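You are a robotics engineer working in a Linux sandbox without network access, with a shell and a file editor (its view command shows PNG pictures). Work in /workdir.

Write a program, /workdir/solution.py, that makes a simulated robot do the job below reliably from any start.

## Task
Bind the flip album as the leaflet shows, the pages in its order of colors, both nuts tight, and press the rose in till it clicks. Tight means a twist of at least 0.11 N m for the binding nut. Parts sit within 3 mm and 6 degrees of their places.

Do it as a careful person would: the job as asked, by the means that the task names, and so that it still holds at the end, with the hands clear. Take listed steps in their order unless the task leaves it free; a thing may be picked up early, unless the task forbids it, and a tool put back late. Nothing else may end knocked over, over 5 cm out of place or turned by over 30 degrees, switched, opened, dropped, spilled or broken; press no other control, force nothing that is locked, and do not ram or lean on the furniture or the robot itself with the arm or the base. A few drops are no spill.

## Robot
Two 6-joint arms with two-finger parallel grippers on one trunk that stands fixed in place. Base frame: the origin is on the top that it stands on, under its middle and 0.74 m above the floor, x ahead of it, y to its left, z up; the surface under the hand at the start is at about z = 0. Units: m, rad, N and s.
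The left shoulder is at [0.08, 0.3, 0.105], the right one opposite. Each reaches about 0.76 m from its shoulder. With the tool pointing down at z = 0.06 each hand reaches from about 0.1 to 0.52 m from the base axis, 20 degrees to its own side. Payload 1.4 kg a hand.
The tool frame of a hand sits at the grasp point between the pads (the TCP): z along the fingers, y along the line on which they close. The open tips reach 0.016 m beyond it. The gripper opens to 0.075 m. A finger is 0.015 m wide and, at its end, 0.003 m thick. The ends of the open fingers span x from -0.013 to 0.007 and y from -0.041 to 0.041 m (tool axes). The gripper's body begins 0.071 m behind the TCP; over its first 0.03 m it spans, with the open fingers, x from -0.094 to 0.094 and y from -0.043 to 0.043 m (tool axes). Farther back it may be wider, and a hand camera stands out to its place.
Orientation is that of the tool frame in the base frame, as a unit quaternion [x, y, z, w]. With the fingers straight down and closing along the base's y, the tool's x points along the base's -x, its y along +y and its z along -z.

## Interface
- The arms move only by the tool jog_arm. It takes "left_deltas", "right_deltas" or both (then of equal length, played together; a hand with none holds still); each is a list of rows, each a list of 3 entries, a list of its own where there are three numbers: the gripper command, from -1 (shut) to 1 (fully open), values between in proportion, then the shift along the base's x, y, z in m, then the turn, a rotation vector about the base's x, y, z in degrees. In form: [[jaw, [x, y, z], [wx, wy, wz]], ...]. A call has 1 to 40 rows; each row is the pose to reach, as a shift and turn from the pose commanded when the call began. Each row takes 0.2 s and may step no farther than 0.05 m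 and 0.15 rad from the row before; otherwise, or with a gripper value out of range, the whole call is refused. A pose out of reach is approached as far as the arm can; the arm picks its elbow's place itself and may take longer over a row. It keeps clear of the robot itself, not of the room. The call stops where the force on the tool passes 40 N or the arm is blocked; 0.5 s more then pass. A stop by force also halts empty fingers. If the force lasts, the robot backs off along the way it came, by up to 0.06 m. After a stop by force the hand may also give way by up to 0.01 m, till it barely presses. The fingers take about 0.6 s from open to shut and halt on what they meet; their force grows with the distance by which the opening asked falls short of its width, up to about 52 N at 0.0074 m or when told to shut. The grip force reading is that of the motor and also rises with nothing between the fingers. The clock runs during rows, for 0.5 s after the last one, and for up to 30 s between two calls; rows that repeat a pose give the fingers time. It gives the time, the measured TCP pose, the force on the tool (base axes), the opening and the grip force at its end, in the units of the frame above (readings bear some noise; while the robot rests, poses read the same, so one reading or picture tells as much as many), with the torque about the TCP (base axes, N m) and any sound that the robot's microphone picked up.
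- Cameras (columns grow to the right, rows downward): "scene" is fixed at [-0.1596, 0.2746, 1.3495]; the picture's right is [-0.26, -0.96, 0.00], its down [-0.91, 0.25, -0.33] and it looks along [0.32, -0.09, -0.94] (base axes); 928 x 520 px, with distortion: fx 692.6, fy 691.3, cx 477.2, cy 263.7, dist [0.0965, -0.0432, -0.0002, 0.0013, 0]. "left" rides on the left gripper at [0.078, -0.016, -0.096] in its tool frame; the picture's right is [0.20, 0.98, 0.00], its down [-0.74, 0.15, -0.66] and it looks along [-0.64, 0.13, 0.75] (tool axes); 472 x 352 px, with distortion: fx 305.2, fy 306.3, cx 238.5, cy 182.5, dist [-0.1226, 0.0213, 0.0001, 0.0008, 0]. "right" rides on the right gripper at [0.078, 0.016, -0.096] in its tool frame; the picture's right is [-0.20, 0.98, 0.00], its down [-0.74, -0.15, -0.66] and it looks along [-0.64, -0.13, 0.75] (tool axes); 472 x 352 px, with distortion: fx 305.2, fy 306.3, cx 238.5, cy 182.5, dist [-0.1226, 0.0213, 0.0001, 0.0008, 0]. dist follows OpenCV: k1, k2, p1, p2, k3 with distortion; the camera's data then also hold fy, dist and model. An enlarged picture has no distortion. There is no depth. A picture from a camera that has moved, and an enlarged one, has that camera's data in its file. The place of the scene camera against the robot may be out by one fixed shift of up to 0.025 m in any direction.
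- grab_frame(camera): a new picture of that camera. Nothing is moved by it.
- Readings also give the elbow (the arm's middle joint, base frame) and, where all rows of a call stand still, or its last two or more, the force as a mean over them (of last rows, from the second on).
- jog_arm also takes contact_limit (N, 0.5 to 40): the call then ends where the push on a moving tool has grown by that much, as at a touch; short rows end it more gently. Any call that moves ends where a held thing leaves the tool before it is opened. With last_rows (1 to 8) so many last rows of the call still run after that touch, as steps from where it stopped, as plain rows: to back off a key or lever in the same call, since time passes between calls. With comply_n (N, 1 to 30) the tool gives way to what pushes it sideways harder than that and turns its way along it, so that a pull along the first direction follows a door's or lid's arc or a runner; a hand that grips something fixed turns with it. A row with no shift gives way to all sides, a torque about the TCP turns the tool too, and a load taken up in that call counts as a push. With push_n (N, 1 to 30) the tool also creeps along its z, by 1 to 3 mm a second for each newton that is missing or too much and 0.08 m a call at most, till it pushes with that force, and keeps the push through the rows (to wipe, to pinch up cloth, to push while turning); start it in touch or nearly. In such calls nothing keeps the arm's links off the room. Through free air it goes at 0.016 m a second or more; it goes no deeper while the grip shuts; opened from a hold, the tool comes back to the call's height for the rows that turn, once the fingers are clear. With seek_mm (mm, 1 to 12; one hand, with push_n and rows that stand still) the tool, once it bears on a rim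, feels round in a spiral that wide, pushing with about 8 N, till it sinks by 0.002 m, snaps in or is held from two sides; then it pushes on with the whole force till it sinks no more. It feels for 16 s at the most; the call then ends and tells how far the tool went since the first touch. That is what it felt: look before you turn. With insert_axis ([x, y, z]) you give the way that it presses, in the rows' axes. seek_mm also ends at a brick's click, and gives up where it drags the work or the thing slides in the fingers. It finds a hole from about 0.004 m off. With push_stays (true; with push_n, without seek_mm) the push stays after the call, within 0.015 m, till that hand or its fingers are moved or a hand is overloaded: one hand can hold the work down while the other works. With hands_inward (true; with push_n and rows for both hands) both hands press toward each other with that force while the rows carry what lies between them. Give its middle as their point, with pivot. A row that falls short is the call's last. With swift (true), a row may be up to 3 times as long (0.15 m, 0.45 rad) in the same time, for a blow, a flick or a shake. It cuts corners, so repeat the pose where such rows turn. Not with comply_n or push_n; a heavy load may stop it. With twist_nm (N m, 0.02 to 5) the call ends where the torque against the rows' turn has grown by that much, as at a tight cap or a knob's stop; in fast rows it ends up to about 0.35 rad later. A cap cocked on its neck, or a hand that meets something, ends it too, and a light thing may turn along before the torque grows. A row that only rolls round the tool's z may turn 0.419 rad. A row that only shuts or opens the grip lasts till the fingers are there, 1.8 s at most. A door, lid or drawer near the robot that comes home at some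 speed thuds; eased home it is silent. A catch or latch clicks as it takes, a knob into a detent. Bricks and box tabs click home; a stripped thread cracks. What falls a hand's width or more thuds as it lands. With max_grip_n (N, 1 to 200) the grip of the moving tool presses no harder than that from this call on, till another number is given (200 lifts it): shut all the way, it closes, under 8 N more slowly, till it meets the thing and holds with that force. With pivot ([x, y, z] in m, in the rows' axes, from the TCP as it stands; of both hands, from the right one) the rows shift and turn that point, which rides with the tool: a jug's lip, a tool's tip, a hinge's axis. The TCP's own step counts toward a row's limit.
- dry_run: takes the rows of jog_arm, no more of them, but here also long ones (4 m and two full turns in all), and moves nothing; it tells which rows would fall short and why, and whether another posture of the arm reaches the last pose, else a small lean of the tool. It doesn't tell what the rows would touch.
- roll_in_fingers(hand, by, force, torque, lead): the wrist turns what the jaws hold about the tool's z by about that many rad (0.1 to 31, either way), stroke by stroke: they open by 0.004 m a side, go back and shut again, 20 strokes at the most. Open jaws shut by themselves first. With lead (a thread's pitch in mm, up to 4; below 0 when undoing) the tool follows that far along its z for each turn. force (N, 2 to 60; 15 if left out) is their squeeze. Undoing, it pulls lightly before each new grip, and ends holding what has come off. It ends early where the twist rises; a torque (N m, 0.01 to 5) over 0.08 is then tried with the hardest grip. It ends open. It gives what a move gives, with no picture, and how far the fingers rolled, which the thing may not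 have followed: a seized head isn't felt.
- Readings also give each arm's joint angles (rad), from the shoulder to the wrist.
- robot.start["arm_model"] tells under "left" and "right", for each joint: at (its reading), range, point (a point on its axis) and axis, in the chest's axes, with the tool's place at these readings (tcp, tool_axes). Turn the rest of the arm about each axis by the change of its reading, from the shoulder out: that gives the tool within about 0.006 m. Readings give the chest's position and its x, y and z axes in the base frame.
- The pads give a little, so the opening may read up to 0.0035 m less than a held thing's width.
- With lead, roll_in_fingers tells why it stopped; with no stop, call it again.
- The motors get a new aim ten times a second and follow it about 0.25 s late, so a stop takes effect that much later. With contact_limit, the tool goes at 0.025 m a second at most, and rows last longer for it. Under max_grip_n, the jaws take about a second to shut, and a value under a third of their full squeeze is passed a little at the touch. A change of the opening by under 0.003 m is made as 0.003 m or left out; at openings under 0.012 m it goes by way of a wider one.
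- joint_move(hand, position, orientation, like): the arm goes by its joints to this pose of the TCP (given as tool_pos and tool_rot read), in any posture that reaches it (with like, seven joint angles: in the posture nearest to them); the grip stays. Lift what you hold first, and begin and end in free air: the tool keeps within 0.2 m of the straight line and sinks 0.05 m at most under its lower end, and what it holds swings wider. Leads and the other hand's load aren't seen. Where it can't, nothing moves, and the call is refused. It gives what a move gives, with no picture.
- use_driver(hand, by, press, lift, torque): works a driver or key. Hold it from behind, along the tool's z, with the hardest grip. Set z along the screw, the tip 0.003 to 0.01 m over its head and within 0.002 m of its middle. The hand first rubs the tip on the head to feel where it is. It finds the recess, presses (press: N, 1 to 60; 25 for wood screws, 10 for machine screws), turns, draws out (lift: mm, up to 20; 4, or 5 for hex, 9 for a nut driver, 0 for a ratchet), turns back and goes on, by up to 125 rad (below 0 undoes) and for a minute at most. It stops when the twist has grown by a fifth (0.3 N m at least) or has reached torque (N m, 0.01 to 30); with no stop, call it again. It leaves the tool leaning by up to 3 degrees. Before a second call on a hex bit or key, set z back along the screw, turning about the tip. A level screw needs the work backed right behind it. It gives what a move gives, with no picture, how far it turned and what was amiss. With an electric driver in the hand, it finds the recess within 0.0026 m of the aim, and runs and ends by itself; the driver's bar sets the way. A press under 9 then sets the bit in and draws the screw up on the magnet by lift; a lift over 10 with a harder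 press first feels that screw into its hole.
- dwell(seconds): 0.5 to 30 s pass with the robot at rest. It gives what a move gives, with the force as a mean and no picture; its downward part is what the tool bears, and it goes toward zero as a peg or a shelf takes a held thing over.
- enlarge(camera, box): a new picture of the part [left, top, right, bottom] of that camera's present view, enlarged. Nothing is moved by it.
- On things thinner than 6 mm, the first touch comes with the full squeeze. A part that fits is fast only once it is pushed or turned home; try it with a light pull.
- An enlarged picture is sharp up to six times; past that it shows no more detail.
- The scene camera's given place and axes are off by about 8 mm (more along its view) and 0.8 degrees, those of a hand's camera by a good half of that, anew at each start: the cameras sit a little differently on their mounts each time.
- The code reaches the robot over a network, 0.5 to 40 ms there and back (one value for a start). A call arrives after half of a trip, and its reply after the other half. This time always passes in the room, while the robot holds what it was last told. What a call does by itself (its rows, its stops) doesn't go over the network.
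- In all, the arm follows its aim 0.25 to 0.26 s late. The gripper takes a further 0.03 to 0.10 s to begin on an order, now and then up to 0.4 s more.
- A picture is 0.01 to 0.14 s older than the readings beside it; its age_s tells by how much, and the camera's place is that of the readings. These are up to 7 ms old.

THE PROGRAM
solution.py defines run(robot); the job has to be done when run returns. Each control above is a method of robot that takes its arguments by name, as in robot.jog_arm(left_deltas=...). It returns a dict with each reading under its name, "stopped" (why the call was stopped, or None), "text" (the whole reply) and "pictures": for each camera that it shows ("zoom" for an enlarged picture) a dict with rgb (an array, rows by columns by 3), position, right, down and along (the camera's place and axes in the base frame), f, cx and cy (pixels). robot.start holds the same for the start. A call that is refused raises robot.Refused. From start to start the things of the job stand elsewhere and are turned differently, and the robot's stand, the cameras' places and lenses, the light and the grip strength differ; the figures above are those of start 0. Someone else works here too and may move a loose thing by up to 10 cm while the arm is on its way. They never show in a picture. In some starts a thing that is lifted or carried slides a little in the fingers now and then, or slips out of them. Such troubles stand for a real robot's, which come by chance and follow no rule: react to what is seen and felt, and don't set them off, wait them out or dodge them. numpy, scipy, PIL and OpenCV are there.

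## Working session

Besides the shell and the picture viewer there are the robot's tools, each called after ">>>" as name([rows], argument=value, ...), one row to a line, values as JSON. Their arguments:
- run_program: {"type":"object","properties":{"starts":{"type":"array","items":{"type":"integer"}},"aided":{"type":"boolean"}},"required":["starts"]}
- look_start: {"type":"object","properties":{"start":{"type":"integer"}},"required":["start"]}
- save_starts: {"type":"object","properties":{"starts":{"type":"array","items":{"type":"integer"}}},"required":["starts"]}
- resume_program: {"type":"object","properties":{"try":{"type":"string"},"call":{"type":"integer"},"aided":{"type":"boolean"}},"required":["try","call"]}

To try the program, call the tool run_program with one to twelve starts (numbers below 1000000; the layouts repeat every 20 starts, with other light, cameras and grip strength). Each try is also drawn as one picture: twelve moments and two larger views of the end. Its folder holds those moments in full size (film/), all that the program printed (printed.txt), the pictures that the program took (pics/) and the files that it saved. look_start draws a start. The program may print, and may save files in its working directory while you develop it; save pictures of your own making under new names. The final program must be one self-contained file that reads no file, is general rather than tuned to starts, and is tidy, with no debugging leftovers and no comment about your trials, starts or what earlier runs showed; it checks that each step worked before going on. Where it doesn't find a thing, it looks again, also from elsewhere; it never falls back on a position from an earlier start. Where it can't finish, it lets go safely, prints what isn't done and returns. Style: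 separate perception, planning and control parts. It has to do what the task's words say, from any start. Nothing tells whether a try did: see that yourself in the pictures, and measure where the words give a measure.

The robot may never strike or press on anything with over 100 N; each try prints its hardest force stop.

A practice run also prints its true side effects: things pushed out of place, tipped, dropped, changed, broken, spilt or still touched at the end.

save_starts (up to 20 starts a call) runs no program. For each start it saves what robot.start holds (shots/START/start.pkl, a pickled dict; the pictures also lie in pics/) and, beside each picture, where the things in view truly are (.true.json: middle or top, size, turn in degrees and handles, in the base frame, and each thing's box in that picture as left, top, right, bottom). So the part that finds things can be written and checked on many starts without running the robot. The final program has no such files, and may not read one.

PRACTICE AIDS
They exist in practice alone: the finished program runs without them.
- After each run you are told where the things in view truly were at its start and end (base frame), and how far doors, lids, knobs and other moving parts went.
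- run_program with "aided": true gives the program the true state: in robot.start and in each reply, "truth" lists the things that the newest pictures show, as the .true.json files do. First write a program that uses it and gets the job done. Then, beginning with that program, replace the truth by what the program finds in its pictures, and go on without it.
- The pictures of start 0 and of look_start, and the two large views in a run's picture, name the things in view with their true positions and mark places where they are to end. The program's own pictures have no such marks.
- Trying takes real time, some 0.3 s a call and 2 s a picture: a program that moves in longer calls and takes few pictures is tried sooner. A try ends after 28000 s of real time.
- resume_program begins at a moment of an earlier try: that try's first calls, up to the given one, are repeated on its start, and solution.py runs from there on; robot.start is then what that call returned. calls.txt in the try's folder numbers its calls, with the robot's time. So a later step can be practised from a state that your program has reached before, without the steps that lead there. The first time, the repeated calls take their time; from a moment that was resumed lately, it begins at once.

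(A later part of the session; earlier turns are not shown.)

View /workdir/runs/046_start110/film.png

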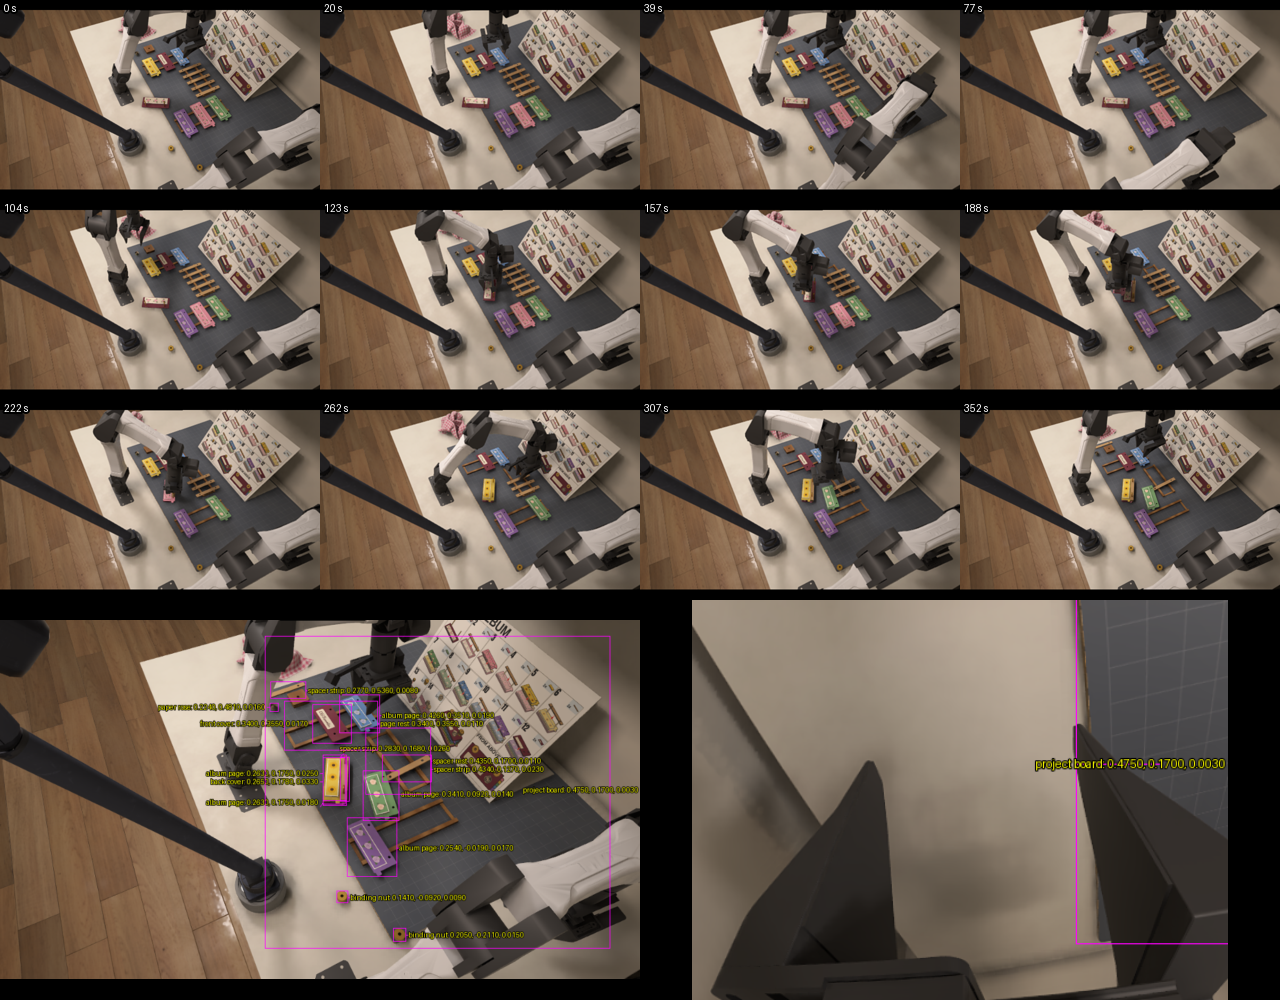

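```bash
cd /workdir; ls; wc -l src/*; ls runs | tail -20; ls runs/046_start110
```

```text
__pycache__
bak
dev
old
pics
runs
shots
solution.py
src
start0
v
   128 src/a_geometry.py
   151 src/b_parts.py
   154 src/b_robot.py
   234 src/c_view.py
   132 src/d_boards.py
   147 src/d_turned.py
    63 src/e_calibration.py
   191 src/e_world.py
   237 src/f_plan.py
   185 src/g_control.py
   173 src/h_look.py
   215 src/i_handle.py
   114 src/j_place.py
    85 src/k_stack.py
    63 src/l_fit.py
   191 src/m_nuts.py
    47 src/y_job.py
     9 src/z_main.py
  2519 total
040_start9
041_start18
042_start19
043_start12
043_start19
044_start12
044_start19
045_start18
046_start101
046_start102
046_start103
046_start106
046_start107
046_start108
046_start110
046_start111
046_start13
046_start14
046_start15
046_start19
calls.txt
film
film.png
jogs.pkl
log.txt
pics
printed.txt
record.pkl
solution.py
state_0.pkl
state_134.pkl
state_157.pkl
state_181.pkl
state_205.pkl
state_234.pkl
state_82.pkl
```

```bash
cd /workdir; cat src/i_handle.py; cat dev/load.py
```

```text
# ----------------------------------------------------------------------------------------------- handling

HELD_PRIOR = pose_information(4 * MM, 0.7 * MM, 3 * MM, 2 * DEG, 8 * DEG, 1.5 * DEG)
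JUST_GRIPPED_PRIOR = pose_information(3 * MM, 0.7 * MM, 0.6 * MM, 2 * DEG, 4 * DEG, 1.5 * DEG)
CARRY_HEIGHT = 55 * MM


class Setback(Exception):
    """A part has slipped, or what it was meant for is not as expected."""


class Handler:
    """Picks things up, carries them and puts them down."""

    def __init__(self, lookout, keep_off):
        self.lookout, self.world, self.keep_off = lookout, lookout.world, keep_off
        self.left = lookout.arms[0]

    def reaches(self, arm, hand, opening, *left_out, **limits):
        joints = can_work_at(arm.chain, hand, opening, self.world.obstacles(*left_out), **limits)
        return joints is not None and self.lookout.may_stand_at(arm, joints)

    def choose_grip(self, arm, thing, suits, view=None, skip=0):
        """The cheapest grip that the arm can take and that suits what comes next, or None."""
        if arm.chain.radius(thing.position) > 0.66:
            return None
        grips, lift = (board_grips(thing), 15 * MM) if isinstance(thing, Flat) else (turned_grips(thing, arm.chain, view), 30 * MM)
        good = (grip for grip in sorted(grips, key=lambda grip: grip.cost)
                if self.reaches(arm, thing.place @ grip.hand, grip.opening, thing, lift=lift, room=grip.room) and suits(grip))
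        first = list(itertools.islice(good, skip + 1))
        return first[-1] if first else None

    def approach(self, arm, thing, grip):
        """Goes above a thing and looks at it; gives the picture if it lies as thought, else finds it anew."""
        hand, before = thing.place @ grip.hand, thing.place
        above = arm.chain.nearest(backed_off(hand, 70 * MM if isinstance(thing, Album) else 45 * MM), arm.chain.solve(hand), lever=0.02)[0]
        self.lookout.make_room_for(arm)
        arm.jaw = max(grip.opening, 50 * MM) if isinstance(thing, Round) else grip.opening
        if not arm.travel(above, hand_points(arm.jaw), self.world.obstacles()):
            return None
        view = arm.look()
        if not (self.lookout.sight(arm, thing, view) or self.lookout.spot(arm, thing, view)):
            self.lookout.locate(thing)
            return None
        turned = length(before[:3, 2] - thing.place[:3, 2]) / 3 if isinstance(thing, Round) else gap_between(before, thing.place) * 12
        return view if length(before[:3, 3] - thing.position) < 8 * MM and turned < 0.1 else None

    def pick(self, arm, thing, suits):
        """Takes a thing with a grip that suits what comes next and lifts it a little; gives the grip, or None."""
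        for attempt in range(7):
            grip = self.choose_grip(arm, thing, suits, skip=attempt // 2)
            if grip is None:
                return None
            view = self.approach(arm, thing, grip)
            grip = view and self.choose_grip(arm, thing, suits, view, skip=attempt // 2)
            if not grip:
                continue
            hand, arm.jaw = thing.place @ grip.hand, grip.opening
            if length(turn_vector(hand[:3, :3] @ arm.hand[:3, :3].T)) > 12 * DEG and not self.approach(arm, thing, grip):
                continue
            if self.grasp(arm, thing, grip, shifted(hand, thing.position - (hand @ inverse(grip.hand))[:3, 3])):
                return grip
            self.let_go(arm, grip.opening)
        return None

    def grasp(self, arm, thing, grip, hand):
        arm.jaw = grip.opening
        if not arm.settle(raised(hand, 20 * MM if isinstance(thing, Round) else 12 * MM), 1.5 * MM, stages=1):
            return False
        arm.lower(arm.hand[2, 3] - hand[2, 3], overtravel=1.5 * MM)
        arm.set_jaw(0, grip.force)
        say("grip", thing.name, grip.cost, arm.opening, arm.reply[arm.side + "_grip_force"], pose_vector(inverse(hand) @ arm.hand))
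        self.lookout.calibration.disturb()
        arm.held = inverse(arm.hand) @ thing.place
        arm.held[1, 3] = inverse(grip.hand)[1, 3]
        if isinstance(thing, Round):
            axis = arm.held[:3, 2]
            arm.held[:3, :3] = turn(np.cross(axis, unit(axis * (1, 0, 1)))) @ arm.held[:3, :3]
        prior = JUST_GRIPPED_PRIOR if isinstance(thing, Round) else HELD_PRIOR
        if not (arm.holds(thing.model.width) and (self.measure_held(arm, thing, arm.look(), prior) or isinstance(thing, Round))):
            return False
        arm.slide(raised(hand, 15 * MM), step=5 * MM)
        return True

    def let_go(self, arm, opening, rise=25 * MM):
        arm.set_jaw(opening)
        arm.held = None
        arm.slide(raised(arm.hand, rise / 2), step=6 * MM, lever=0.03)
        arm.slide(backed_off(arm.hand, rise / 2), lever=0.03)

    def carry(self, arm, thing, hand, height=CARRY_HEIGHT):
        joints = arm.chain.nearest(hand, arm.chain.seed(hand), lever=0.03)[0]
        points = np.vstack([hand_points(thing.model.width), apply(arm.held, thing.model.points)])
        if not (arm.holds(thing.model.width) and arm.travel(joints, points, self.world.obstacles(thing), height)):
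            raise Setback

    def measure_held(self, arm, thing, view, prior=HELD_PRIOR):
        """Updates how a thing sits in the fingers; tells whether the picture shows it there."""
        if isinstance(thing, Round):
            view = arm.look_closely(view, (arm.hand @ arm.held)[:3, 3], CLOSE_UP)
        fits = []
        for reaches in ((5, 3, 2), (16, 12, 8, 5, 3, 2)):
            fits.append(thing.fit(view, inverse(arm.mount) @ arm.held, reaches, information=prior))
            say("held", fits[-1].share, fits[-1].count, pose_vector(inverse(arm.held) @ arm.mount @ fits[-1].seen))
            if fits[-1].share > 0.7:
                break
        fit = max(fits, key=lambda fit: fit.share)
        if fit.share < 0.5 or fit.count < 18:
            return False
        held = arm.mount @ fit.seen
        if thing.model is ROSE:
            # A ragged outline tells little about the distance, which is therefore left to the prior.
            sight, axes = held[:3, 3] - arm.mount[:3, 3], arm.held[:3, :3]
            weights = axes @ (prior.diagonal()[:3] * (1, 0, 1) * (sight @ axes))
            held = shifted(held, -sight * ((held - arm.held)[:3, 3] @ weights) / (sight @ weights))
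            say("   moved", pose_vector(inverse(arm.held) @ held))
        arm.held = held
        return True

    def check_held(self, arm, thing, strictly=True):
        """Gives a picture of a held thing, and measures that. Strictly, the picture has to show it."""
        view = arm.look()
        if not (arm.holds(thing.model.width) and (self.measure_held(arm, thing, view) or not strictly)):
            raise Setback
        return view

    def put(self, arm, thing, place, grip):
        """Sets a held thing down. Where the floor is higher than thought, the arm's give takes that up."""
        self.carry(arm, thing, raised(place @ grip.hand, 20 * MM), height=45 * MM)
        self.measure_held(arm, thing, arm.look())
        arm.ease_to(raised(place @ grip.hand, 10 * MM), stages=1)
        floor = lowest(place, thing.model.points)
        arm.lower(min(lowest(arm.hand @ arm.held, thing.model.points) - floor,
                      lowest(arm.hand, hand_points(grip.opening)) - min(floor, MAT_TOP) + 1 * MM), overtravel=1 * MM)
        thing.place = arm.hand @ arm.held if isinstance(thing, Round) else place
        self.let_go(arm, grip.opening)

    def attempt(self, arm, thing, suits, deliver):
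        """Picks a thing up and delivers it; tells whether there was a grip for that.

        After a setback the thing goes back where it came from, or is looked for if it has left the hand.
        """
        grip = self.pick(arm, thing, suits)
        if grip is None:
            return False
        origin = thing.place
        for step in (lambda: deliver(grip), lambda: self.put(arm, thing, origin, grip)):
            try:
                step()
                return True
            except Setback:
                say("SETBACK", thing.name, arm.opening, (arm.hand @ arm.held)[:3, 3])
                arm.set_jaw(0)
                if not arm.holds(thing.model.width):
                    break
                arm.slide(raised(arm.hand, max(CARRY_HEIGHT + 15 * MM - lowest(arm.hand @ arm.held, thing.model.points), 0)), 5 * MM)
        else:
            arm.touch_down()
        thing.place, thing.lost = arm.hand @ arm.held, True
        self.let_go(arm, grip.opening, 10 * MM)
        return True

    def free_spot(self, arm, thing):
        """A place on the table that this arm and the left one reach and that is seen to be bare."""
        spots = spots_for(thing, arm.chain, self.left.chain, self.world, self.keep_off)
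        low, high = thing.model.bounds[:, :2] + np.array([[-12], [12]]) * MM
        footprint = np.array([(x, y, 3 * MM) for x in np.arange(low[0], high[0], 5 * MM) for y in np.arange(low[1], high[1], 5 * MM)])
        for _ in range(5):
            view = self.lookout.look_at(arm, spots[0][:3, 3]) if spots else None
            for spot in spots if view else []:
                if view.is_bare(apply(spot, footprint)):
                    return spot
            spots = [spot for spot in spots if length(spot[:3, 3] - spots[0][:3, 3]) > 50 * MM]
        raise Unfinished(f"no room to set the {thing.name} down")

    def shift(self, thing):
        """Moves a thing to where the left arm gets at it well, as far upright as one move can; False without a grip."""
        options = [(self.choose_grip(arm, thing, lambda grip: True), arm) for arm in self.lookout.arms]
        for _, arm in sorted((option for option in options if option[0]), key=lambda option: option[0].cost):
            spot = self.free_spot(arm, thing)

            def way(grip):
                return next((place for place in ways_to_set_down(thing, grip, spot)
                             if self.reaches(arm, place @ grip.hand, grip.opening, thing, lift=25 * MM, room=5 * MM)), None)

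            def deliver(grip):
                place = way(grip)
                say("rearrange", thing.name, arm.side, place[:3, 3], grip.pitch / DEG, tilt_of(place) / DEG)
                self.put(arm, thing, place, grip)

            if self.attempt(arm, thing, lambda grip: way(grip) is not None, deliver):
                self.lookout.locate(thing)
                return True
        return False

    def rearrange(self, thing):
        """Shifts a thing, and its nearest neighbour first where that leaves no room for the fingers."""
        gap, neighbour = min(((Obstacles(other.boxes()).clearance(thing.position[None]), other)
                              for other in self.world.things if other is not thing), key=lambda entry: entry[0])
        if not (self.shift(thing) or (gap < 60 * MM and self.shift(neighbour) and self.shift(thing))):
            raise Unfinished(f"no way to take hold of the {thing.name}")

    def bring(self, thing, suits, deliver, is_done, prepare=lambda: None):
        """Has the left arm deliver a thing, as often as it takes till it is seen to be in its place."""
        for _ in range(10):
            if thing.lost:
                self.lookout.locate(thing)
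            prepare()
            if not self.attempt(self.left, thing, suits, deliver):
                self.rearrange(thing)
            elif is_done():
                return
        raise Unfinished(f"the {thing.name} does not get to its place")


import glob, pickle, sys, os, json, time
sys.path.insert(0,'/workdir/dev')
from mont import mont
_src=''.join(open(f).read() for f in sorted(glob.glob('/workdir/src/[a-y]_*.py')))
open('/tmp/_src.py','w').write(_src)
exec(compile(_src,'/tmp/_src.py','exec'))
np.set_printoptions(suppress=True,linewidth=200,precision=2)
cv2.setNumThreads(1)
def draw(view,fits,z=2,gamma=1.0):
    im=cv2.resize((255*(view.rgb[...,::-1]/255.)**gamma).astype(np.uint8),None,fx=z,fy=z,interpolation=cv2.INTER_CUBIC)
    for c in cv2.findContours(view.hidden,cv2.RETR_LIST,cv2.CHAIN_APPROX_SIMPLE)[0]: cv2.polylines(im,[c*z],True,(255,128,0),1)
    for f in fits:
        m=f.matches;P=view.pixels(apply(f.seen,m.points))
        for p,t,w,g,e in zip(P,m.targets,m.weights,f.good,m.expected):
            if e: cv2.circle(im,tuple((((t if g else p)+.5)*z-.5).round().astype(int)),1,(0,255,0) if g else (0,0,255),-1)
    return im
def truth_of(k):
    out=[]
    for f in sorted(glob.glob('/workdir/shots/%d/pics/*.true.json'%(k%20))):
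        d=json.load(open(f));d=d if isinstance(d,list) else d['things']
        for t in d:
            if not any(t['name']==u['name'] and t['centre']==u['centre'] for u in out): out.append(t)
    return out
class Replay:
    def __init__(s,D): s.start=D['start'];s.pic=None
    def grab_frame(s,camera): return {'pictures':{camera:s.pic}}
def replay(run):
    D=pickle.load(open(run+'/out.pkl','rb'));rb=Replay(D);arms={s:Arm(rb,s) for s in('left','right')};views=[]
    for o in D['out']:
        a=arms[o['side']];a.note(o['last']);rb.pic=o['pic'];v=a.look();v.tag=o['tag'];v.arm=a;views.append(v)
    return D,arms,views
def calibrated(run):
    from cal1 import layout
    D,arms,views=replay(run);C=pickle.load(open(run+'/cal.pkl','rb'))
    for s,a in arms.items():
        a.mount=C[s][0];a.chain.adopt(C[s][1])
        for v in views:
            if v.arm is a: a.update(v)
    if 'G' not in C:
        lay=dict(layout(D['truth']));F=[f for v in views[:10] for f in find_boards(v,['yellow','purple','green','front','blue'])]
        A=np.array([complex(*lay[f.model.name][:2,3]) for f in F]);B=np.array([complex(*f.world[:2,3]) for f in F]);z=((B-B.mean())*np.conj(A-A.mean())).sum();z/=abs(z);t=B.mean()-z*A.mean()
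        C['G']=flat_pose(t.real,t.imag,0,np.angle(z));C['boards']=[(n,C['G']@W) for n,W in layout(D['truth'])];pickle.dump(C,open(run+'/cal.pkl','wb'))
    D['G']=C['G'];D['boards']=C['boards']
    return D,arms,views
def recorded(run,call):
    L=pickle.load(open(run+'/record.pkl','rb'))
    files=sorted(glob.glob(run+'/pics/*_left.png')+glob.glob(run+'/pics/*_right.png')+glob.glob(run+'/pics/*_zoom.png'),key=lambda f:int(os.path.basename(f).split('_')[0]))[-len(L):]
    r,f=[(r,f) for r,f in zip(L,files) if r['call']<=call][-1]
    pic=json.load(open(f[:-3]+'json'));pic['rgb']=cv2.imread(f)[...,::-1]
    v=View(pic,r['camera']);v.joints,v.opening=r['joints'],r['opening'];v.hide_fingers(r['mount']);v.rec=r
    return v
def kept(run):
    out=[]
    for r in pickle.load(open(run+'/record.pkl','rb')):
        if r.get('jpg') is None: continue
        f,c,d=r['lens'];C=r['camera']
        v=View(dict(rgb=cv2.imdecode(r['jpg'],1),f=f[0],fy=f[1],cx=c[0],cy=c[1],dist=d,right=C[:3,0],down=C[:3,1],along=C[:3,2],position=C[:3,3]),C)
        v.joints,v.opening=r['joints'],r['opening'];v.hide_fingers(r['mount']);v.rec=r;out.append(v)
    return out
def all_views(run):
    L=pickle.load(open(run+'/record.pkl','rb'))
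    files=sorted(glob.glob(run+'/pics/*_left.png')+glob.glob(run+'/pics/*_right.png')+glob.glob(run+'/pics/*_zoom.png'),key=lambda f:int(os.path.basename(f).split('_')[0]))[-len(L):]
    return list(zip(L,files))
def view_of(r,f,like=None):
    pic=json.load(open(f[:-3]+'json'));pic['rgb']=cv2.imread(f)[...,::-1]
    v=View(pic,r['camera']);v.joints,v.opening=r['joints'],r['opening'];v.rec=r
    if like is not None:
        ch=chain_of(r['side'],like['errors']);v.camera=ch.hand(v.joints)@like['mount']
    v.hide_fingers((like or r)['mount']);return v
_START=[None]
def chain_of(side,errors=None):
    if _START[0] is None: _START[0]=pickle.load(open('/workdir/shots/0/start.pkl','rb'))
    ch=CalibratedChain(_START[0],side)
    if errors is not None: ch.adopt(errors)
    return ch
def load_state(path):
    import types,weakref
    m=types.ModuleType('sol');m.__dict__.update(globals());sys.modules['sol']=m
    d=dict(BOARDS);d.update(NUT=NUT,ROSE=ROSE)
    class U(pickle.Unpickler):
        def persistent_load(s,k): return {'robot':None,'weak':weakref.WeakSet(),'none':None,**d}[k]
    return U(open(path,'rb')).load()
```

```bash
cd /workdir; cat src/f_plan.py
```

```text
# ---------------------------------------------------------------------------------------------- planning

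SAFE_HEIGHT = 75 * MM


class Obstacles:
    """Boxes that the hand keeps clear of, each given by a pose and its two far corners in that frame."""

    def __init__(self, boxes):
        self.frames = np.array([inverse(place) for place, _, _ in boxes])
        low, high = (np.array([box[index] for box in boxes], float) for index in (1, 2))
        self.middles, self.halves = (low + high) / 2, (high - low) / 2

    def clearance(self, points):
        local = np.einsum("bij,nj->bni", self.frames[:, :3, :3], points) + self.frames[:, None, :3, 3]
        outside = np.abs(local - self.middles[:, None]) - self.halves[:, None]
        return float((np.linalg.norm(np.maximum(outside, 0), axis=2) + np.minimum(outside.max(2), 0)).min())


def joint_line(chain, start, goal, step=0.1):
    count = int(max(np.abs(goal - start).max() / step, length(chain.hand(goal)[:3, 3] - chain.hand(start)[:3, 3]) / 0.03))
    return list(np.linspace(start, goal, count + 2)[1:])


def straight_line(chain, start, goal, step, lever=0.1):
    """Joint angles along a straight line from the joint angles start to the pose goal."""
    first = chain.hand(start)
    count = int(max(length(goal[:3, 3] - first[:3, 3]) / step, length(turn_vector(goal[:3, :3] @ first[:3, :3].T)) / 0.08)) + 1
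    path = [start]
    for index in range(1, count + 1):
        path.append(chain.nearest(between(first, goal, index / count), path[-1], lever, spare=0.015)[0])
    return path[1:]


def climb(chain, joints, points, height, outward=0.0):
    """The way up till all points are above a height. Where the arm ends, the hand leans."""
    path = []
    for _ in range(3):
        hand = chain.hand(joints)
        missing = height - lowest(hand, points)
        if missing < 3 * MM:
            break
        way = EZ + turn(EZ * chain.bearing(hand[:3, 3])) @ EX * outward
        path += straight_line(chain, joints, shifted(hand, way * missing), 15 * MM, lever=0.02)
        joints = path[-1]
    return path


def roll_about(chain, joints, axis, angle, sink):
    """Joint angles that turn the hand, a little lower, clockwise about the vertical through a point of its own frame."""
    hand, path = raised(chain.hand(joints), -sink), [joints]
    point = apply(hand, axis)
    for part in np.linspace(0, angle, int(angle / 0.13) + 2)[1:]:
        rotation = turn(-EZ * part)
        path.append(chain.nearest(pose(rotation, point - rotation @ point) @ hand, path[-1], spare=0.015)[0])
    return path[1:]


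def routes(chain, start, goal, points, obstacles, height=SAFE_HEIGHT):
    """Ways up, across and down, the best first. points are those of the hand and its load in the tool's frame."""
    def room(path):
        hands = [chain.hand(joints) for joints in path]
        return min(min(lowest(hand, points) - height + 20 * MM, obstacles.clearance(apply(hand, points))) for hand in hands)

    def way_out(joints, extra, wide):
        hand = chain.hand(joints)
        close = wide and chain.radius(hand[:3, 3]) < 0.2
        path = [joints] + climb(chain, joints, points, height + extra, 0.7 * close)
        if close:
            hand = chain.hand(path[-1])
            path += straight_line(chain, path[-1], pose(hand[:3, :3], chain.around(0.22, chain.bearing(hand[:3, 3]), hand[2, 3])), 20 * MM)
        return path

    tight = []
    for wide, extra in itertools.product((False, True), (0, 20 * MM, 45 * MM)):
        up, down = way_out(start, extra, wide), way_out(goal, extra, wide)
        middle = (up[-1] + down[-1]) / 2
        over = chain.nearest(pose(chain.hand(middle)[:3, :3], chain.around(0.27, middle[0] * chain.axes[0, 2], 0.13)), middle, 0.02)[0]
        for across in (joint_line(chain, up[-1], down[-1]),
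                       joint_line(chain, up[-1], over) + joint_line(chain, over, down[-1])):
            path, free = up[1:] + across + down[-2::-1], room(across)
            if min(map(chain.elbow_room, path)) < min(chain.elbow_room(start) - 2 * MM, 0):
                continue
            if free > 10 * MM:
                yield path
            else:
                tight.append((free, path))
    for _, path in sorted(tight, key=lambda entry: -entry[0]):
        yield path


def viewpoints(chain, mount, target, distance, roll, obstacles):
    """Joint angles at which the camera sees a target clear of the fingers, the best first."""
    bearing, points = chain.bearing(target), hand_points(FULL_OPENING)
    options = [(abs(tilt) + abs(swing) / 2 + penalty, tilt, swing, aside, nearer)
               for tilt in range(-40, 50, 8) for swing in range(-100, 101, 25)
               for aside, nearer, penalty in ((0, 0, 0), (0, 0.04, 25), (-0.45, 0.01, 45), (0.45, 0.01, 45))]
    for _, tilt, swing, aside, nearer in sorted(options):
        rotation = hand_rotation(bearing, tilt * DEG) @ turn(-EZ * (roll + swing * DEG))
        hand = pose(rotation, target - rotation @ apply(mount, unit(np.array([aside, -0.2, 1])) * (distance - nearer)))
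        if lowest(hand, points) > SAFE_HEIGHT and obstacles.clearance(apply(hand, points)) > 15 * MM:
            joints = chain.solve(hand, spare=0.06)
            if joints is not None:
                yield joints


class Grip:
    """A way to hold a part: the hand's pose in the part's frame, the jaw's opening before, and the squeeze."""

    def __init__(self, hand, opening, force, cost, room=2.5 * MM):
        self.hand, self.opening, self.force, self.cost, self.room = hand, opening, force, cost, room

    @property
    def pitch(self):
        """The angle between the fingers and the part's own downward direction."""
        return float(np.arccos(np.clip(-self.hand[2, 2], -1, 1)))


def tips_at(rotation, x, y, z):
    """The hand's pose with the middle of its tips over x, y and their lowest corner at z."""
    middle = rotation @ (EZ * TIP)
    return pose(rotation, np.array([x, y, z + TIP_HALF_WIDTH * abs(rotation[2, 0])]) - middle)


def floor_under(thing):
    return MAT_TOP if thing.bottom > MAT_TOP / 2 else 0.0


def board_grips(thing):
    """Grips across a board's long edges. On a rest the tips reach below it; on the table they touch that."""
    board, grips = thing.model, []
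    for (margin, room, penalty), along in itertools.product(((15, 2.5, 0), (8, 1.0, 40), (6, -2.5, 120)), (0, -14, 14, -28, 28)):
        opening = board.width + margin * MM
        for tilt, heading in itertools.product((0, 8, 14, 20, 26, 32, -8, -16, -28), (0, np.pi)):
            hand = tips_at(hand_rotation(heading, tilt * DEG), along * MM, 0, -3.2 * MM)
            lack = max(floor_under(thing) - 1 * MM - lowest(thing.place @ hand, hand_points(opening)), 0)
            if lack < board.thickness + 2 * MM:
                grips.append(Grip(raised(hand, lack), opening, 12, abs(tilt - 3) + 1.5 * abs(along) + penalty, room * MM))
    return grips


def turned_grips(thing, chain, view):
    """Grips across a round part's waist. They cost less the more they run along its axis and the freer they land."""
    part, axis, grips = thing.model, thing.place[:3, 2], []
    lean, bearing = np.arctan2(axis[1], axis[0]), chain.bearing(thing.position)
    headings = (lean, lean + np.pi) if abs(axis[2]) < np.cos(10 * DEG) else bearing + np.arange(-120, 121, 15) * DEG
    for heading, tilt, (margin, room, penalty) in itertools.product(headings, range(-40, 41, 5), ((14, 1.5, 0), (8, 1.5, 10), (8, -2, 70))):
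        rotation, opening = hand_rotation(heading, tilt * DEG), part.width + margin * MM
        hand, points = pose(rotation, thing.position - rotation[:, 2] * (TIP - part.depth)), hand_points(opening)
        lack = max(thing.bottom + 3 * MM - lowest(hand, points), 0)
        if lack < part.depth + 1 * MM:
            hand = shifted(hand, -rotation[:, 2] * lack / abs(rotation[2, 2]))
            grip = Grip(inverse(thing.place) @ hand, opening, 14, penalty + abs(wrap(heading - bearing)) * 2, room * MM)
            grip.cost += grip.pitch / DEG
            if view is not None:
                low = apply(hand, points)
                low = low[(low[:, 2] < thing.bottom + 18 * MM) & ~view.covers(apply(thing.place, part.points), low)]
                grip.cost += 4 * view.clutter(low).sum() if len(low) else 0
            grips.append(grip)
    return grips


def backed_off(hand, distance):
    """A pose on the way in to another: between straight above it and straight behind it."""
    return shifted(hand, unit(EZ - hand[:3, 2]) * distance)


def can_work_at(chain, hand, opening, obstacles, lift=15 * MM, room=2.5 * MM):
    """Joint angles for a pose from which the hand can also rise straight, or None."""
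    if obstacles.clearance(apply(hand, hand_points(opening))) < room:
        return None
    joints = chain.solve(hand, spare=0.05)
    if joints is None or chain.nearest(raised(hand, lift), joints, spare=0.04)[1] > 0.3 * MM:
        return None
    return joints


def spots_for(thing, giver, taker, world, keep_off):
    """Level poses on the table, clear of known things, for one arm to put a thing and one to take it; the best first.

    The mat is best, as things show well on it.
    """
    footprint, obstacles = thing.model.points * (1, 1, 0) + EZ * 5 * MM, world.obstacles(thing)
    spots = []
    for x, y in itertools.product(np.arange(0.08, 0.42, 0.02), np.arange(-0.14, 0.62, 0.02)):
        point = np.array([x, y, 0])
        floor = MAT_TOP * (world.depth_on_mat(point) > 0)
        strain = max(giver.radius(point) - 0.38, 0) + max(taker.radius(point) - 0.35, 0) + max(0.24 - length(point), 0)
        if giver.radius(point) > 0.2 and 0.2 < taker.radius(point) < 0.42 and strain < 0.12 and length((point - keep_off)[:2]) > 0.11:
            for yaw in (0, 45, 90, 135) if isinstance(thing, Flat) else (0,):
                spot = flat_pose(x, y, floor, yaw * DEG)
                room = min(obstacles.clearance(apply(spot, footprint)), abs(world.depth_on_mat(point)), 40 * MM)
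                if room > 18 * MM:
                    spots.append((length(point - thing.position) / 2 + 3 * strain - 5 * room + 0.15 * (floor == 0), spot))
    return [spot for _, spot in sorted(spots, key=lambda entry: entry[0])]


def ways_to_set_down(thing, grip, spot):
    """Poses of a held thing on a spot, the most upright first."""
    if isinstance(thing, Flat):
        return [spot, spot @ flat_pose(0, 0, 0, np.pi)]
    rotations = [hand_rotation(heading * DEG, tilt * DEG) @ grip.hand[:3, :3].T for tilt in range(-40, 41, 5) for heading in range(0, 360, 30)]
    rotations = [rotation for rotation in rotations if tilt_of(rotation) < max(tilt_of(thing.place) + 3 * DEG, 8 * DEG)]
    return [pose(rotation, (*spot[:2, 3], thing.model.standing(rotation, spot[2, 3]))) for rotation in sorted(rotations, key=tilt_of)]


class Search:
    """Where a seat may truly be, as offsets from where it is seen. Each miss makes its surroundings less likely.

    The camera is less sure along its heading than across it.
    """

    OFFSETS = np.mgrid[-3.5:3.6:0.25, -3.5:3.6:0.25].reshape(2, -1).T * MM
    PLAY = 0.6 * MM

    def __init__(self, heading, along, across):
        local = self.OFFSETS @ turn(EZ * heading)[:2, :2] / (along, across)
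        self.belief = (1 + (local ** 2).sum(1) / 3) ** -2.5

    def nearness(self, offset):
        return np.exp(-0.5 * ((self.OFFSETS - offset[:2]) ** 2).sum(1) / self.PLAY ** 2)

    def best(self):
        return np.r_[max(self.OFFSETS, key=lambda offset: self.belief @ self.nearness(offset)), 0]

    def miss(self, offset):
        self.belief = self.belief * (1 - 0.85 * self.nearness(offset))


def album_site(world, chain):
    """On the mat between the page rests, with the spine away from the arm."""
    pages = np.mean([thing.position for thing in world.things if thing.name in PAGE_ORDER + ("front",)], 0)
    spacers = np.mean([thing.position for thing in world.named("spacer")], 0)
    site = pages + unit(pages - spacers) * 68 * MM
    return flat_pose(site[0], site[1], MAT_TOP, chain.bearing(site) - np.pi / 2)
```

```bash
cd /workdir; cat src/e_world.py; cat src/h_look.py
```

```text
# ------------------------------------------------------------------------------------------- world model

class Thing:
    """A loose part and where it was last seen or put. It is lost when that place is no more than a hint."""

    def __init__(self, model, place):
        self.model, self.place, self.lost = model, place, False

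    @property
    def name(self):
        return self.model.name

    @property
    def position(self):
        return self.place[:3, 3]

    @property
    def bottom(self):
        return lowest(self.place, self.model.points)

    def boxes(self):
        return [(self.place, *self.model.bounds)]

    def match(self, view, seen, reach, hidden=None):
        raise NotImplementedError

    def fit(self, view, seen, reaches, hidden=None, **prior):
        return fit_edges(view, lambda at, reach: self.match(view, at, reach, hidden), seen, reaches, model=self.model, **prior)


class Flat(Thing):
    """A cover, page or spacer."""

    def match(self, view, seen, reach, hidden=None):
        return match_board(view, self.model, seen, reach, hidden=hidden)

    def is_clear(self, fit):
        return fit.share > 0.72 and fit.count > 60 and fit.spread < 1.0 * MM and looks_right(fit.view, self.model, fit.seen)

    def fit_near(self, view, place):
        """The best fit within about a centimetre of a place."""
        fits = []
        for offset in np.vstack([np.zeros(2), ring(6) * 6 * MM, ring(8) * 12 * MM]):
            guess = inverse(view.camera) @ place @ pose(None, (*offset, 0))
            fits.append(self.fit(view, guess, (8, 5, 3, 2), information=lying_prior(1)))
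            if fits[-1].share > 0.9 and self.is_clear(fits[-1]):
                break
        return max(fits, key=lambda fit: fit.share + self.is_clear(fit))

    def find(self, view):
        """Fits of parts of this kind anywhere in a picture."""
        for height, slack, share in ((0.012, 3, 0.84), (0.04, 3, 0.84), (0.02, 6, 0.74)):
            fits = find_boards(view, [self.name], slack, height, share)
            if fits:
                break
        return fits


class Round(Thing):
    """A nut or the rose."""

    def match(self, view, seen, reach, hidden=None):
        return match_outline(view, self.model.pieces, seen, reach, hidden=hidden)

    def is_clear(self, fit):
        as_expected = length((fit.world[:3, 3] - self.position)[:2]) < 4 * MM and fit.share + fit.agreement > 1.05
        return ((as_expected or (fit.share + fit.agreement > 1.15 and min(fit.share, fit.agreement) > 0.42)) and fit.count > 24
                and -8 * MM < lowest(fit.world, self.model.points) < 0.07)

    def resting(self, fit, levels):
        """The fit's pose, moved along the line of sight onto the level that it is seen to rest on."""
        place = fit.world
        if tilt_of(place) < 7 * DEG:
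            place = pose(None, place[:3, 3])
        drop = min((lowest(place, self.model.points) - level for level in levels), key=abs)
        sight = place[:3, 3] - fit.view.camera[:3, 3]
        return shifted(place, -sight * drop / sight[2]) if abs(drop) < 3.2 * MM else place


class Album(Flat):
    """The back cover with the layers that are on its posts and what is fixed on top."""

    def __init__(self, place, layers=None, fittings=None):
        super().__init__(BOARDS["back"], place)
        self.layers, self.fittings = layers or [(self.model, np.eye(4))], fittings or []

    @property
    def top(self):
        return sum(board.thickness for board, _ in self.layers)

    @property
    def height(self):
        return max([POST_TOP] + [place[2, 3] + part.top for part, place in self.fittings])

    @staticmethod
    def seat(board, z):
        return flat_pose(0, HOLE_Y - board.hole_y, z, 0)

    def with_layer(self, board):
        return Album(self.place, self.layers + [(board, self.seat(board, self.top))])

    def with_fitting(self, part, place):
        return Album(self.place, self.layers, self.fittings + [(part, place)])

    def boxes(self):
        low, high = self.model.bounds
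        panel = self.layers[-1][0].height - self.layers[-1][0].thickness
        posts = [(self.place, (x - 5 * MM, HOLE_Y - 3 * MM, 0), (x + 5 * MM, HOLE_Y + 3 * MM, POST_TOP)) for x in (-HOLE_X, HOLE_X)]
        fittings = [(self.place @ place, *(part.bounds * (0.9, 0.9, 1))) for part, place in self.fittings]
        return [(self.place, low, (high[0], high[1], self.top + panel))] + posts + fittings

    def match(self, view, seen, reach, hidden=None):
        """By the tips of the posts and by the uppermost page or cover."""
        hidden = (view.hidden if hidden is None else hidden).copy()
        for part, place in self.fittings:
            view.hide(apply(seen @ place, part.points), 3, hidden)
        matches = [match_outline(view, [POST_THREAD], seen, reach, pose(None, hole), hidden) for hole in self.model.holes()]
        board, place = self.layers[-1]
        if board.name == "spacer":
            view.hide(apply(seen @ place, board.corners(1 * MM)), 2, hidden)
            board, place = self.layers[-2]
        return Matches.joined(matches + [match_board(view, board, seen, reach, place, hidden)])

    @staticmethod
    def share_of_posts(fit, play=0.9):
        """The part of the posts' outline that a fit finds within a play in pixels, of all that should show."""
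        on_posts = fit.matches.expected & (fit.matches.groups < 2 * Matches.GROUP_STEP)
        found = (fit.matches.weights > 0) & (np.abs(fit.errors) < play)
        return (found[on_posts].sum() + 0.5) / (on_posts.sum() + 1)

    def is_clear(self, fit):
        return fit.share > 0.72 and fit.count > 90 and fit.spread < 1.0 * MM and self.share_of_posts(fit, 2.0) > 0.4

    def find(self, view):
        guesses = [fit.seen @ flat_pose(0, 0, 0, yaw) @ inverse(place) for board, place in self.layers[-2:]
                   for fit in find_boards(view, [board.name], 2, MAT_TOP + place[2, 3], 0.6)
                   for yaw in ((0, np.pi) if board.name == "spacer" else (0,))]
        fits = [self.fit(view, guess, (5, 3, 2), information=lying_prior(1)) for guess in guesses]
        return [fit for fit in fits if self.is_clear(fit)]


def fixed_boxes():
    """The robot's own pole and arm bases, and the wall at its right."""
    spans = [((-0.05, -0.045, 0), (0.045, 0.045, 0.6)), ((-1, -1, 0), (1, -0.42, 1))]
    for y in (-0.3, 0.3):
        spans += [((0.03, y - 0.03, 0), (0.09, y + 0.03, 0.12)), ((0.02, y - 0.1, 0), (0.1, y + 0.1, 0.008))]
    return [(np.eye(4), low, high) for low, high in spans]


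def rest_boxes(board, place):
    """The two rails on which a board lies."""
    reach = board.half_width + 15 * MM
    return [(place, (x - 5 * MM, -reach, -9 * MM), (x + 5 * MM, reach, -0.5 * MM)) for x in (-30 * MM, 30 * MM)]


class World:
    MAT_SIZE = np.array([0.57, 0.78])

    def __init__(self):
        self.things, self.fixed, self.mat = [], fixed_boxes(), np.eye(4)

    def add_kit(self):
        """The mat, the leaning leaflet and the rose's holder have their places round the spacers."""
        spacer = sorted(self.named("spacer"), key=lambda thing: thing.position[1])[2].place
        self.mat = levelled(spacer, 0) @ flat_pose(0, 0, 0, 0 if spacer[0, 0] > 0 else np.pi) @ pose(None, EX * 40 * MM)
        self.fixed += [(self.mat @ pose(turn(EY * 25 * DEG), EX * 47 * MM), (0, -0.23, 0), (0.05, 0.23, 0.3)),
                       (self.mat, (0.09, -0.23, -0.1), (0.5, 0.23, 0.15)),
                       (self.mat, (-0.2, 0.29, MAT_TOP), (-0.15, 0.34, 20 * MM))]

    def depth_on_mat(self, point):
        """How far a point lies within the mat's edge."""
        return float((self.MAT_SIZE / 2 - np.abs(apply(inverse(self.mat), point)[:2])).min())

    def is_open(self, point):
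        """Whether a point lies outside all tall fixtures."""
        return Obstacles([box for box in self.fixed if box[2][2] > 0.1]).clearance(point[None]) > 5 * MM

    def named(self, name):
        return [thing for thing in self.things if thing.name == name]

    def obstacles(self, *left_out):
        return Obstacles(self.fixed + [box for thing in self.things if thing not in left_out for box in thing.boxes()])

    def is_taken(self, thing, point):
        """Whether another part of the same kind is known to be at a point."""
        twins = [other.position for other in self.named(thing.name) if other is not thing]
        for album in self.named("back"):
            twins += [apply(album.place, place[:3, 3]) for model, place in album.layers[1:] + album.fittings if model is thing.model]
        return any(length((point - twin) * (1, 1, 0.3)) < 14 * MM for twin in twins)


# ------------------------------------------------------------------------------------------------ looking

# Where each arm looks first, and where it looks for what is still missing: radius, bearing and roll in degrees.
SURVEY = {"left": [(0.40, -15, 0), (0.50, -42, 0), (0.40, -58, 0), (0.34, -55, -70), (0.25, -48, 0), (0.17, -45, 0),
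                   (0.25, -10, 0), (0.30, 5, 70), (0.40, 25, 0), (0.18, 50, 0), (0.38, 55, 0)],
          "right": [(0.44, -2, 0), (0.42, 18, 0), (0.45, 42, 0), (0.36, 58, 50), (0.36, 48, -60), (0.24, 45, 0),
                    (0.20, 100, 0), (0.22, 5, 0)]}
OUTSKIRTS = {"left": [(0.11, 40, 0), (0.11, -30, 0), (0.20, -95, 0), (0.28, 30, -60), (0.22, 95, 0), (0.38, 85, 0),
                      (0.52, 55, 0), (0.52, 30, 0), (0.52, 5, 0)],
             "right": [(0.11, 0, 0), (0.11, 65, 0), (0.28, 75, 0), (0.33, 25, 60), (0.33, -8, 0), (0.54, 0, 0), (0.54, 18, 0)]}
CLOSE_UP = 75 * MM


class Unfinished(Exception):
    """A step failed for good."""


class Lookout:
    """Finds things with the hands' cameras and keeps the world model and the calibration up to date."""

    def __init__(self, arms, world):
        self.arms, self.world = arms, world
        self.calibration = Calibration(arms)

    def park(self, arm):
        if not arm.parked:
            arm.jaw = FULL_OPENING
            arm.parked = arm.travel(arm.chain.rest, hand_points(FULL_OPENING), self.world.obstacles())

    def make_room_for(self, arm):
        for other in self.arms:
            if other is not arm:
                self.park(other)

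    def may_stand_at(self, arm, joints):
        """Whether a hand stays clear of the other arm's parking place and of the body. Near that, the robot is asked."""
        hand, shoulder = arm.chain.hand(joints), arm.chain.points[0]
        by_pole = np.linalg.norm(np.linspace(shoulder[:2], hand[:2, 3], 20), axis=1).min() < 60 * MM
        if by_pole or (apply(hand, hand_points(FULL_OPENING))[:, 1] * np.sign(shoulder[1])).min() < -0.195:
            return False
        if arm.chain.radius(hand[:3, 3]) > 0.21 and length(hand[:2, 3]) > 0.19:
            return True
        self.make_room_for(arm)
        return "no clear posture" not in arm.try_out([joints])

    def look_at(self, arm, target, distance=0.27, roll=0.0):
        """A picture of a point, or None where the arm cannot see it."""
        obstacles = self.world.obstacles()
        for joints in itertools.islice(viewpoints(arm.chain, arm.mount, target, distance, roll, obstacles), 25):
            self.make_room_for(arm)
            arm.jaw = FULL_OPENING
            if self.may_stand_at(arm, joints) and arm.travel(joints, hand_points(FULL_OPENING), obstacles):
                return arm.look()
        return None

    def look_with_either(self, target, roll=0.0):
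        for arm in sorted(self.arms, key=lambda arm: arm.chain.radius(target) + 0.15 * arm.parked):
            view = self.look_at(arm, target, 0.25 + max(target[2] - 0.03, 0), roll)
            if view is not None:
                return arm, view
        return None, None

    def sweep(self, arm, targets):
        for radius, bearing, roll in targets[arm.side]:
            view = self.look_at(arm, arm.chain.around(radius, bearing * DEG, 0.01), roll=roll * DEG)
            if view is not None:
                yield view

    def views_for(self, hints):
        """Takes pictures of likely places, then of the first one's surroundings, then of the whole table."""
        targets = [(hint, 0) for hint in hints]
        if hints:
            targets += [(hints[0], 60), (hints[0], -60)] + [(hints[0] + np.r_[0.09 * out, 0], 0) for out in ring(6)]
        for target, roll in targets:
            arm, view = self.look_with_either(target, roll * DEG)
            if view is not None:
                yield arm, view
        for targets in (OUTSKIRTS, SURVEY):
            for arm in sorted(self.arms, key=lambda arm: arm.chain.radius(hints[0]) if hints else 0):
                for view in self.sweep(arm, targets):
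                    yield arm, view

    def sight(self, arm, thing, view):
        """Updates a thing's place from a picture; tells whether that shows it about where it was."""
        if isinstance(thing, Round):
            return self.sight_closely(arm, thing, view, thing.position, [thing.place])
        fit = thing.fit_near(view, thing.place)
        say("sight", thing.name, fit.share, fit.count, pose_vector(inverse(thing.place) @ fit.world), fit.world[2, 3] * 1e3, tilt_of(fit.world) / DEG)
        if not thing.is_clear(fit):
            return False
        thing.place = fit.world
        for level in (MAT_TOP, REST_TOP):
            if abs(thing.position[2] - level) < 2 * MM and tilt_of(thing.place) < 1.3 * DEG:
                mark = self.calibration.add(arm, fit, level)
                self.calibration.solve((4,))
                thing.place = mark.place
        return True

    def sight_closely(self, arm, thing, view, point, known=()):
        if not view.shows(view.project(point)):
            return False
        fit = fit_turned(arm.look_closely(view, point, CLOSE_UP), thing.model, point, known)
        say("close", thing.name, fit.share, fit.count, fit.agreement, fit.world[:3, 3], tilt_of(fit.world) / DEG, lowest(fit.world, thing.model.points) * 1e3)
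        if not (thing.is_clear(fit) and self.world.is_open(fit.world[:3, 3])) or self.world.is_taken(thing, fit.world[:3, 3]):
            return False
        thing.place = thing.resting(fit, (0, MAT_TOP, REST_TOP + 4 * MM))
        return True

    def candidates(self, thing, views):
        """Likely places of a round part in these pictures, the likeliest first."""
        points = []
        for score, point in sorted((entry for view in views for entry in turned_candidates(view, thing.model)), key=lambda entry: -entry[0]):
            if (score > 1.0 and self.world.is_open(point) and not self.world.is_taken(thing, point)
                    and all(length((point - other)[:2]) > 20 * MM for other in points)):
                points.append(point)
        return points

    def spot(self, arm, thing, view):
        """Looks for a thing anywhere in a picture."""
        if isinstance(thing, Round):
            return any(self.sight_closely(arm, thing, view, point) for point in self.candidates(thing, [view])[:2])
        places = [fit.world for fit in thing.find(view) if not self.world.is_taken(thing, fit.world[:3, 3])]
        if places:
            thing.place = min(places, key=lambda place: length(place[:3, 3] - thing.position))
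            say("spotted", thing.name, thing.position, turn_vector(thing.place[:3, :3]) / DEG)
        return bool(places)

    def locate(self, thing, hints=None):
        hints = [np.array([*thing.position[:2], 0.015])] if hints is None else hints
        if not any(self.spot(arm, thing, view) for arm, view in self.views_for(hints)):
            raise Unfinished(f"cannot find the {thing.name}")
        thing.lost = False

    def calibrate(self):
        """Looks over the table with both arms and calibrates them by the boards; gives the pictures and the boards."""
        views = {}
        for arm in self.arms:
            views[arm] = list(self.sweep(arm, SURVEY))
            arm.mount = inverse(locate_mount(views[arm], arm.given_mount).seen)
            for view in views[arm]:
                arm.update(view)
                for fit in find_boards(view, PAGE_ORDER + ("front",), slack=3):
                    if fit.extent > 0.55:
                        self.calibration.add(arm, fit, REST_TOP, reach=0.1)
        self.calibration.solve((300, 100, 30, 10, 5))
        self.calibration.clear()
        fits = [(arm, fit) for arm in views for view in views[arm] for fit in find_boards(view, BOARDS)]
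        for arm, fit in fits:
            if fit.model.name != "back":
                self.calibration.add(arm, fit, REST_TOP, reach=15 * MM)
        self.calibration.solve((10, 4, 4))
        return [view for arm in views for view in views[arm]], [fit for _, fit in fits]

    def survey(self):
        """Finds all parts of the album."""
        views, fits = self.calibrate()
        for name in ["back"] + LAYERS:
            thing = Album(np.eye(4)) if name == "back" else Flat(BOARDS[name], np.eye(4))
            own = [fit for fit in fits if fit.model.name == name and not self.world.is_taken(thing, fit.world[:3, 3])]
            if own:
                thing.place = min(own, key=lambda fit: fit.spread).world
            else:
                self.locate(thing, [twin.position for twin in self.world.named(name)])
            self.world.things.append(thing)
            if abs(thing.position[2] - REST_TOP) < 4 * MM:
                self.world.fixed += rest_boxes(thing.model, levelled(thing.place, REST_TOP))
        self.world.add_kit()
        for part in (NUT, NUT, ROSE):
            thing = Round(part, np.eye(4))
            self.locate(thing, self.candidates(thing, views)[:3])
            self.world.things.append(thing)
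```

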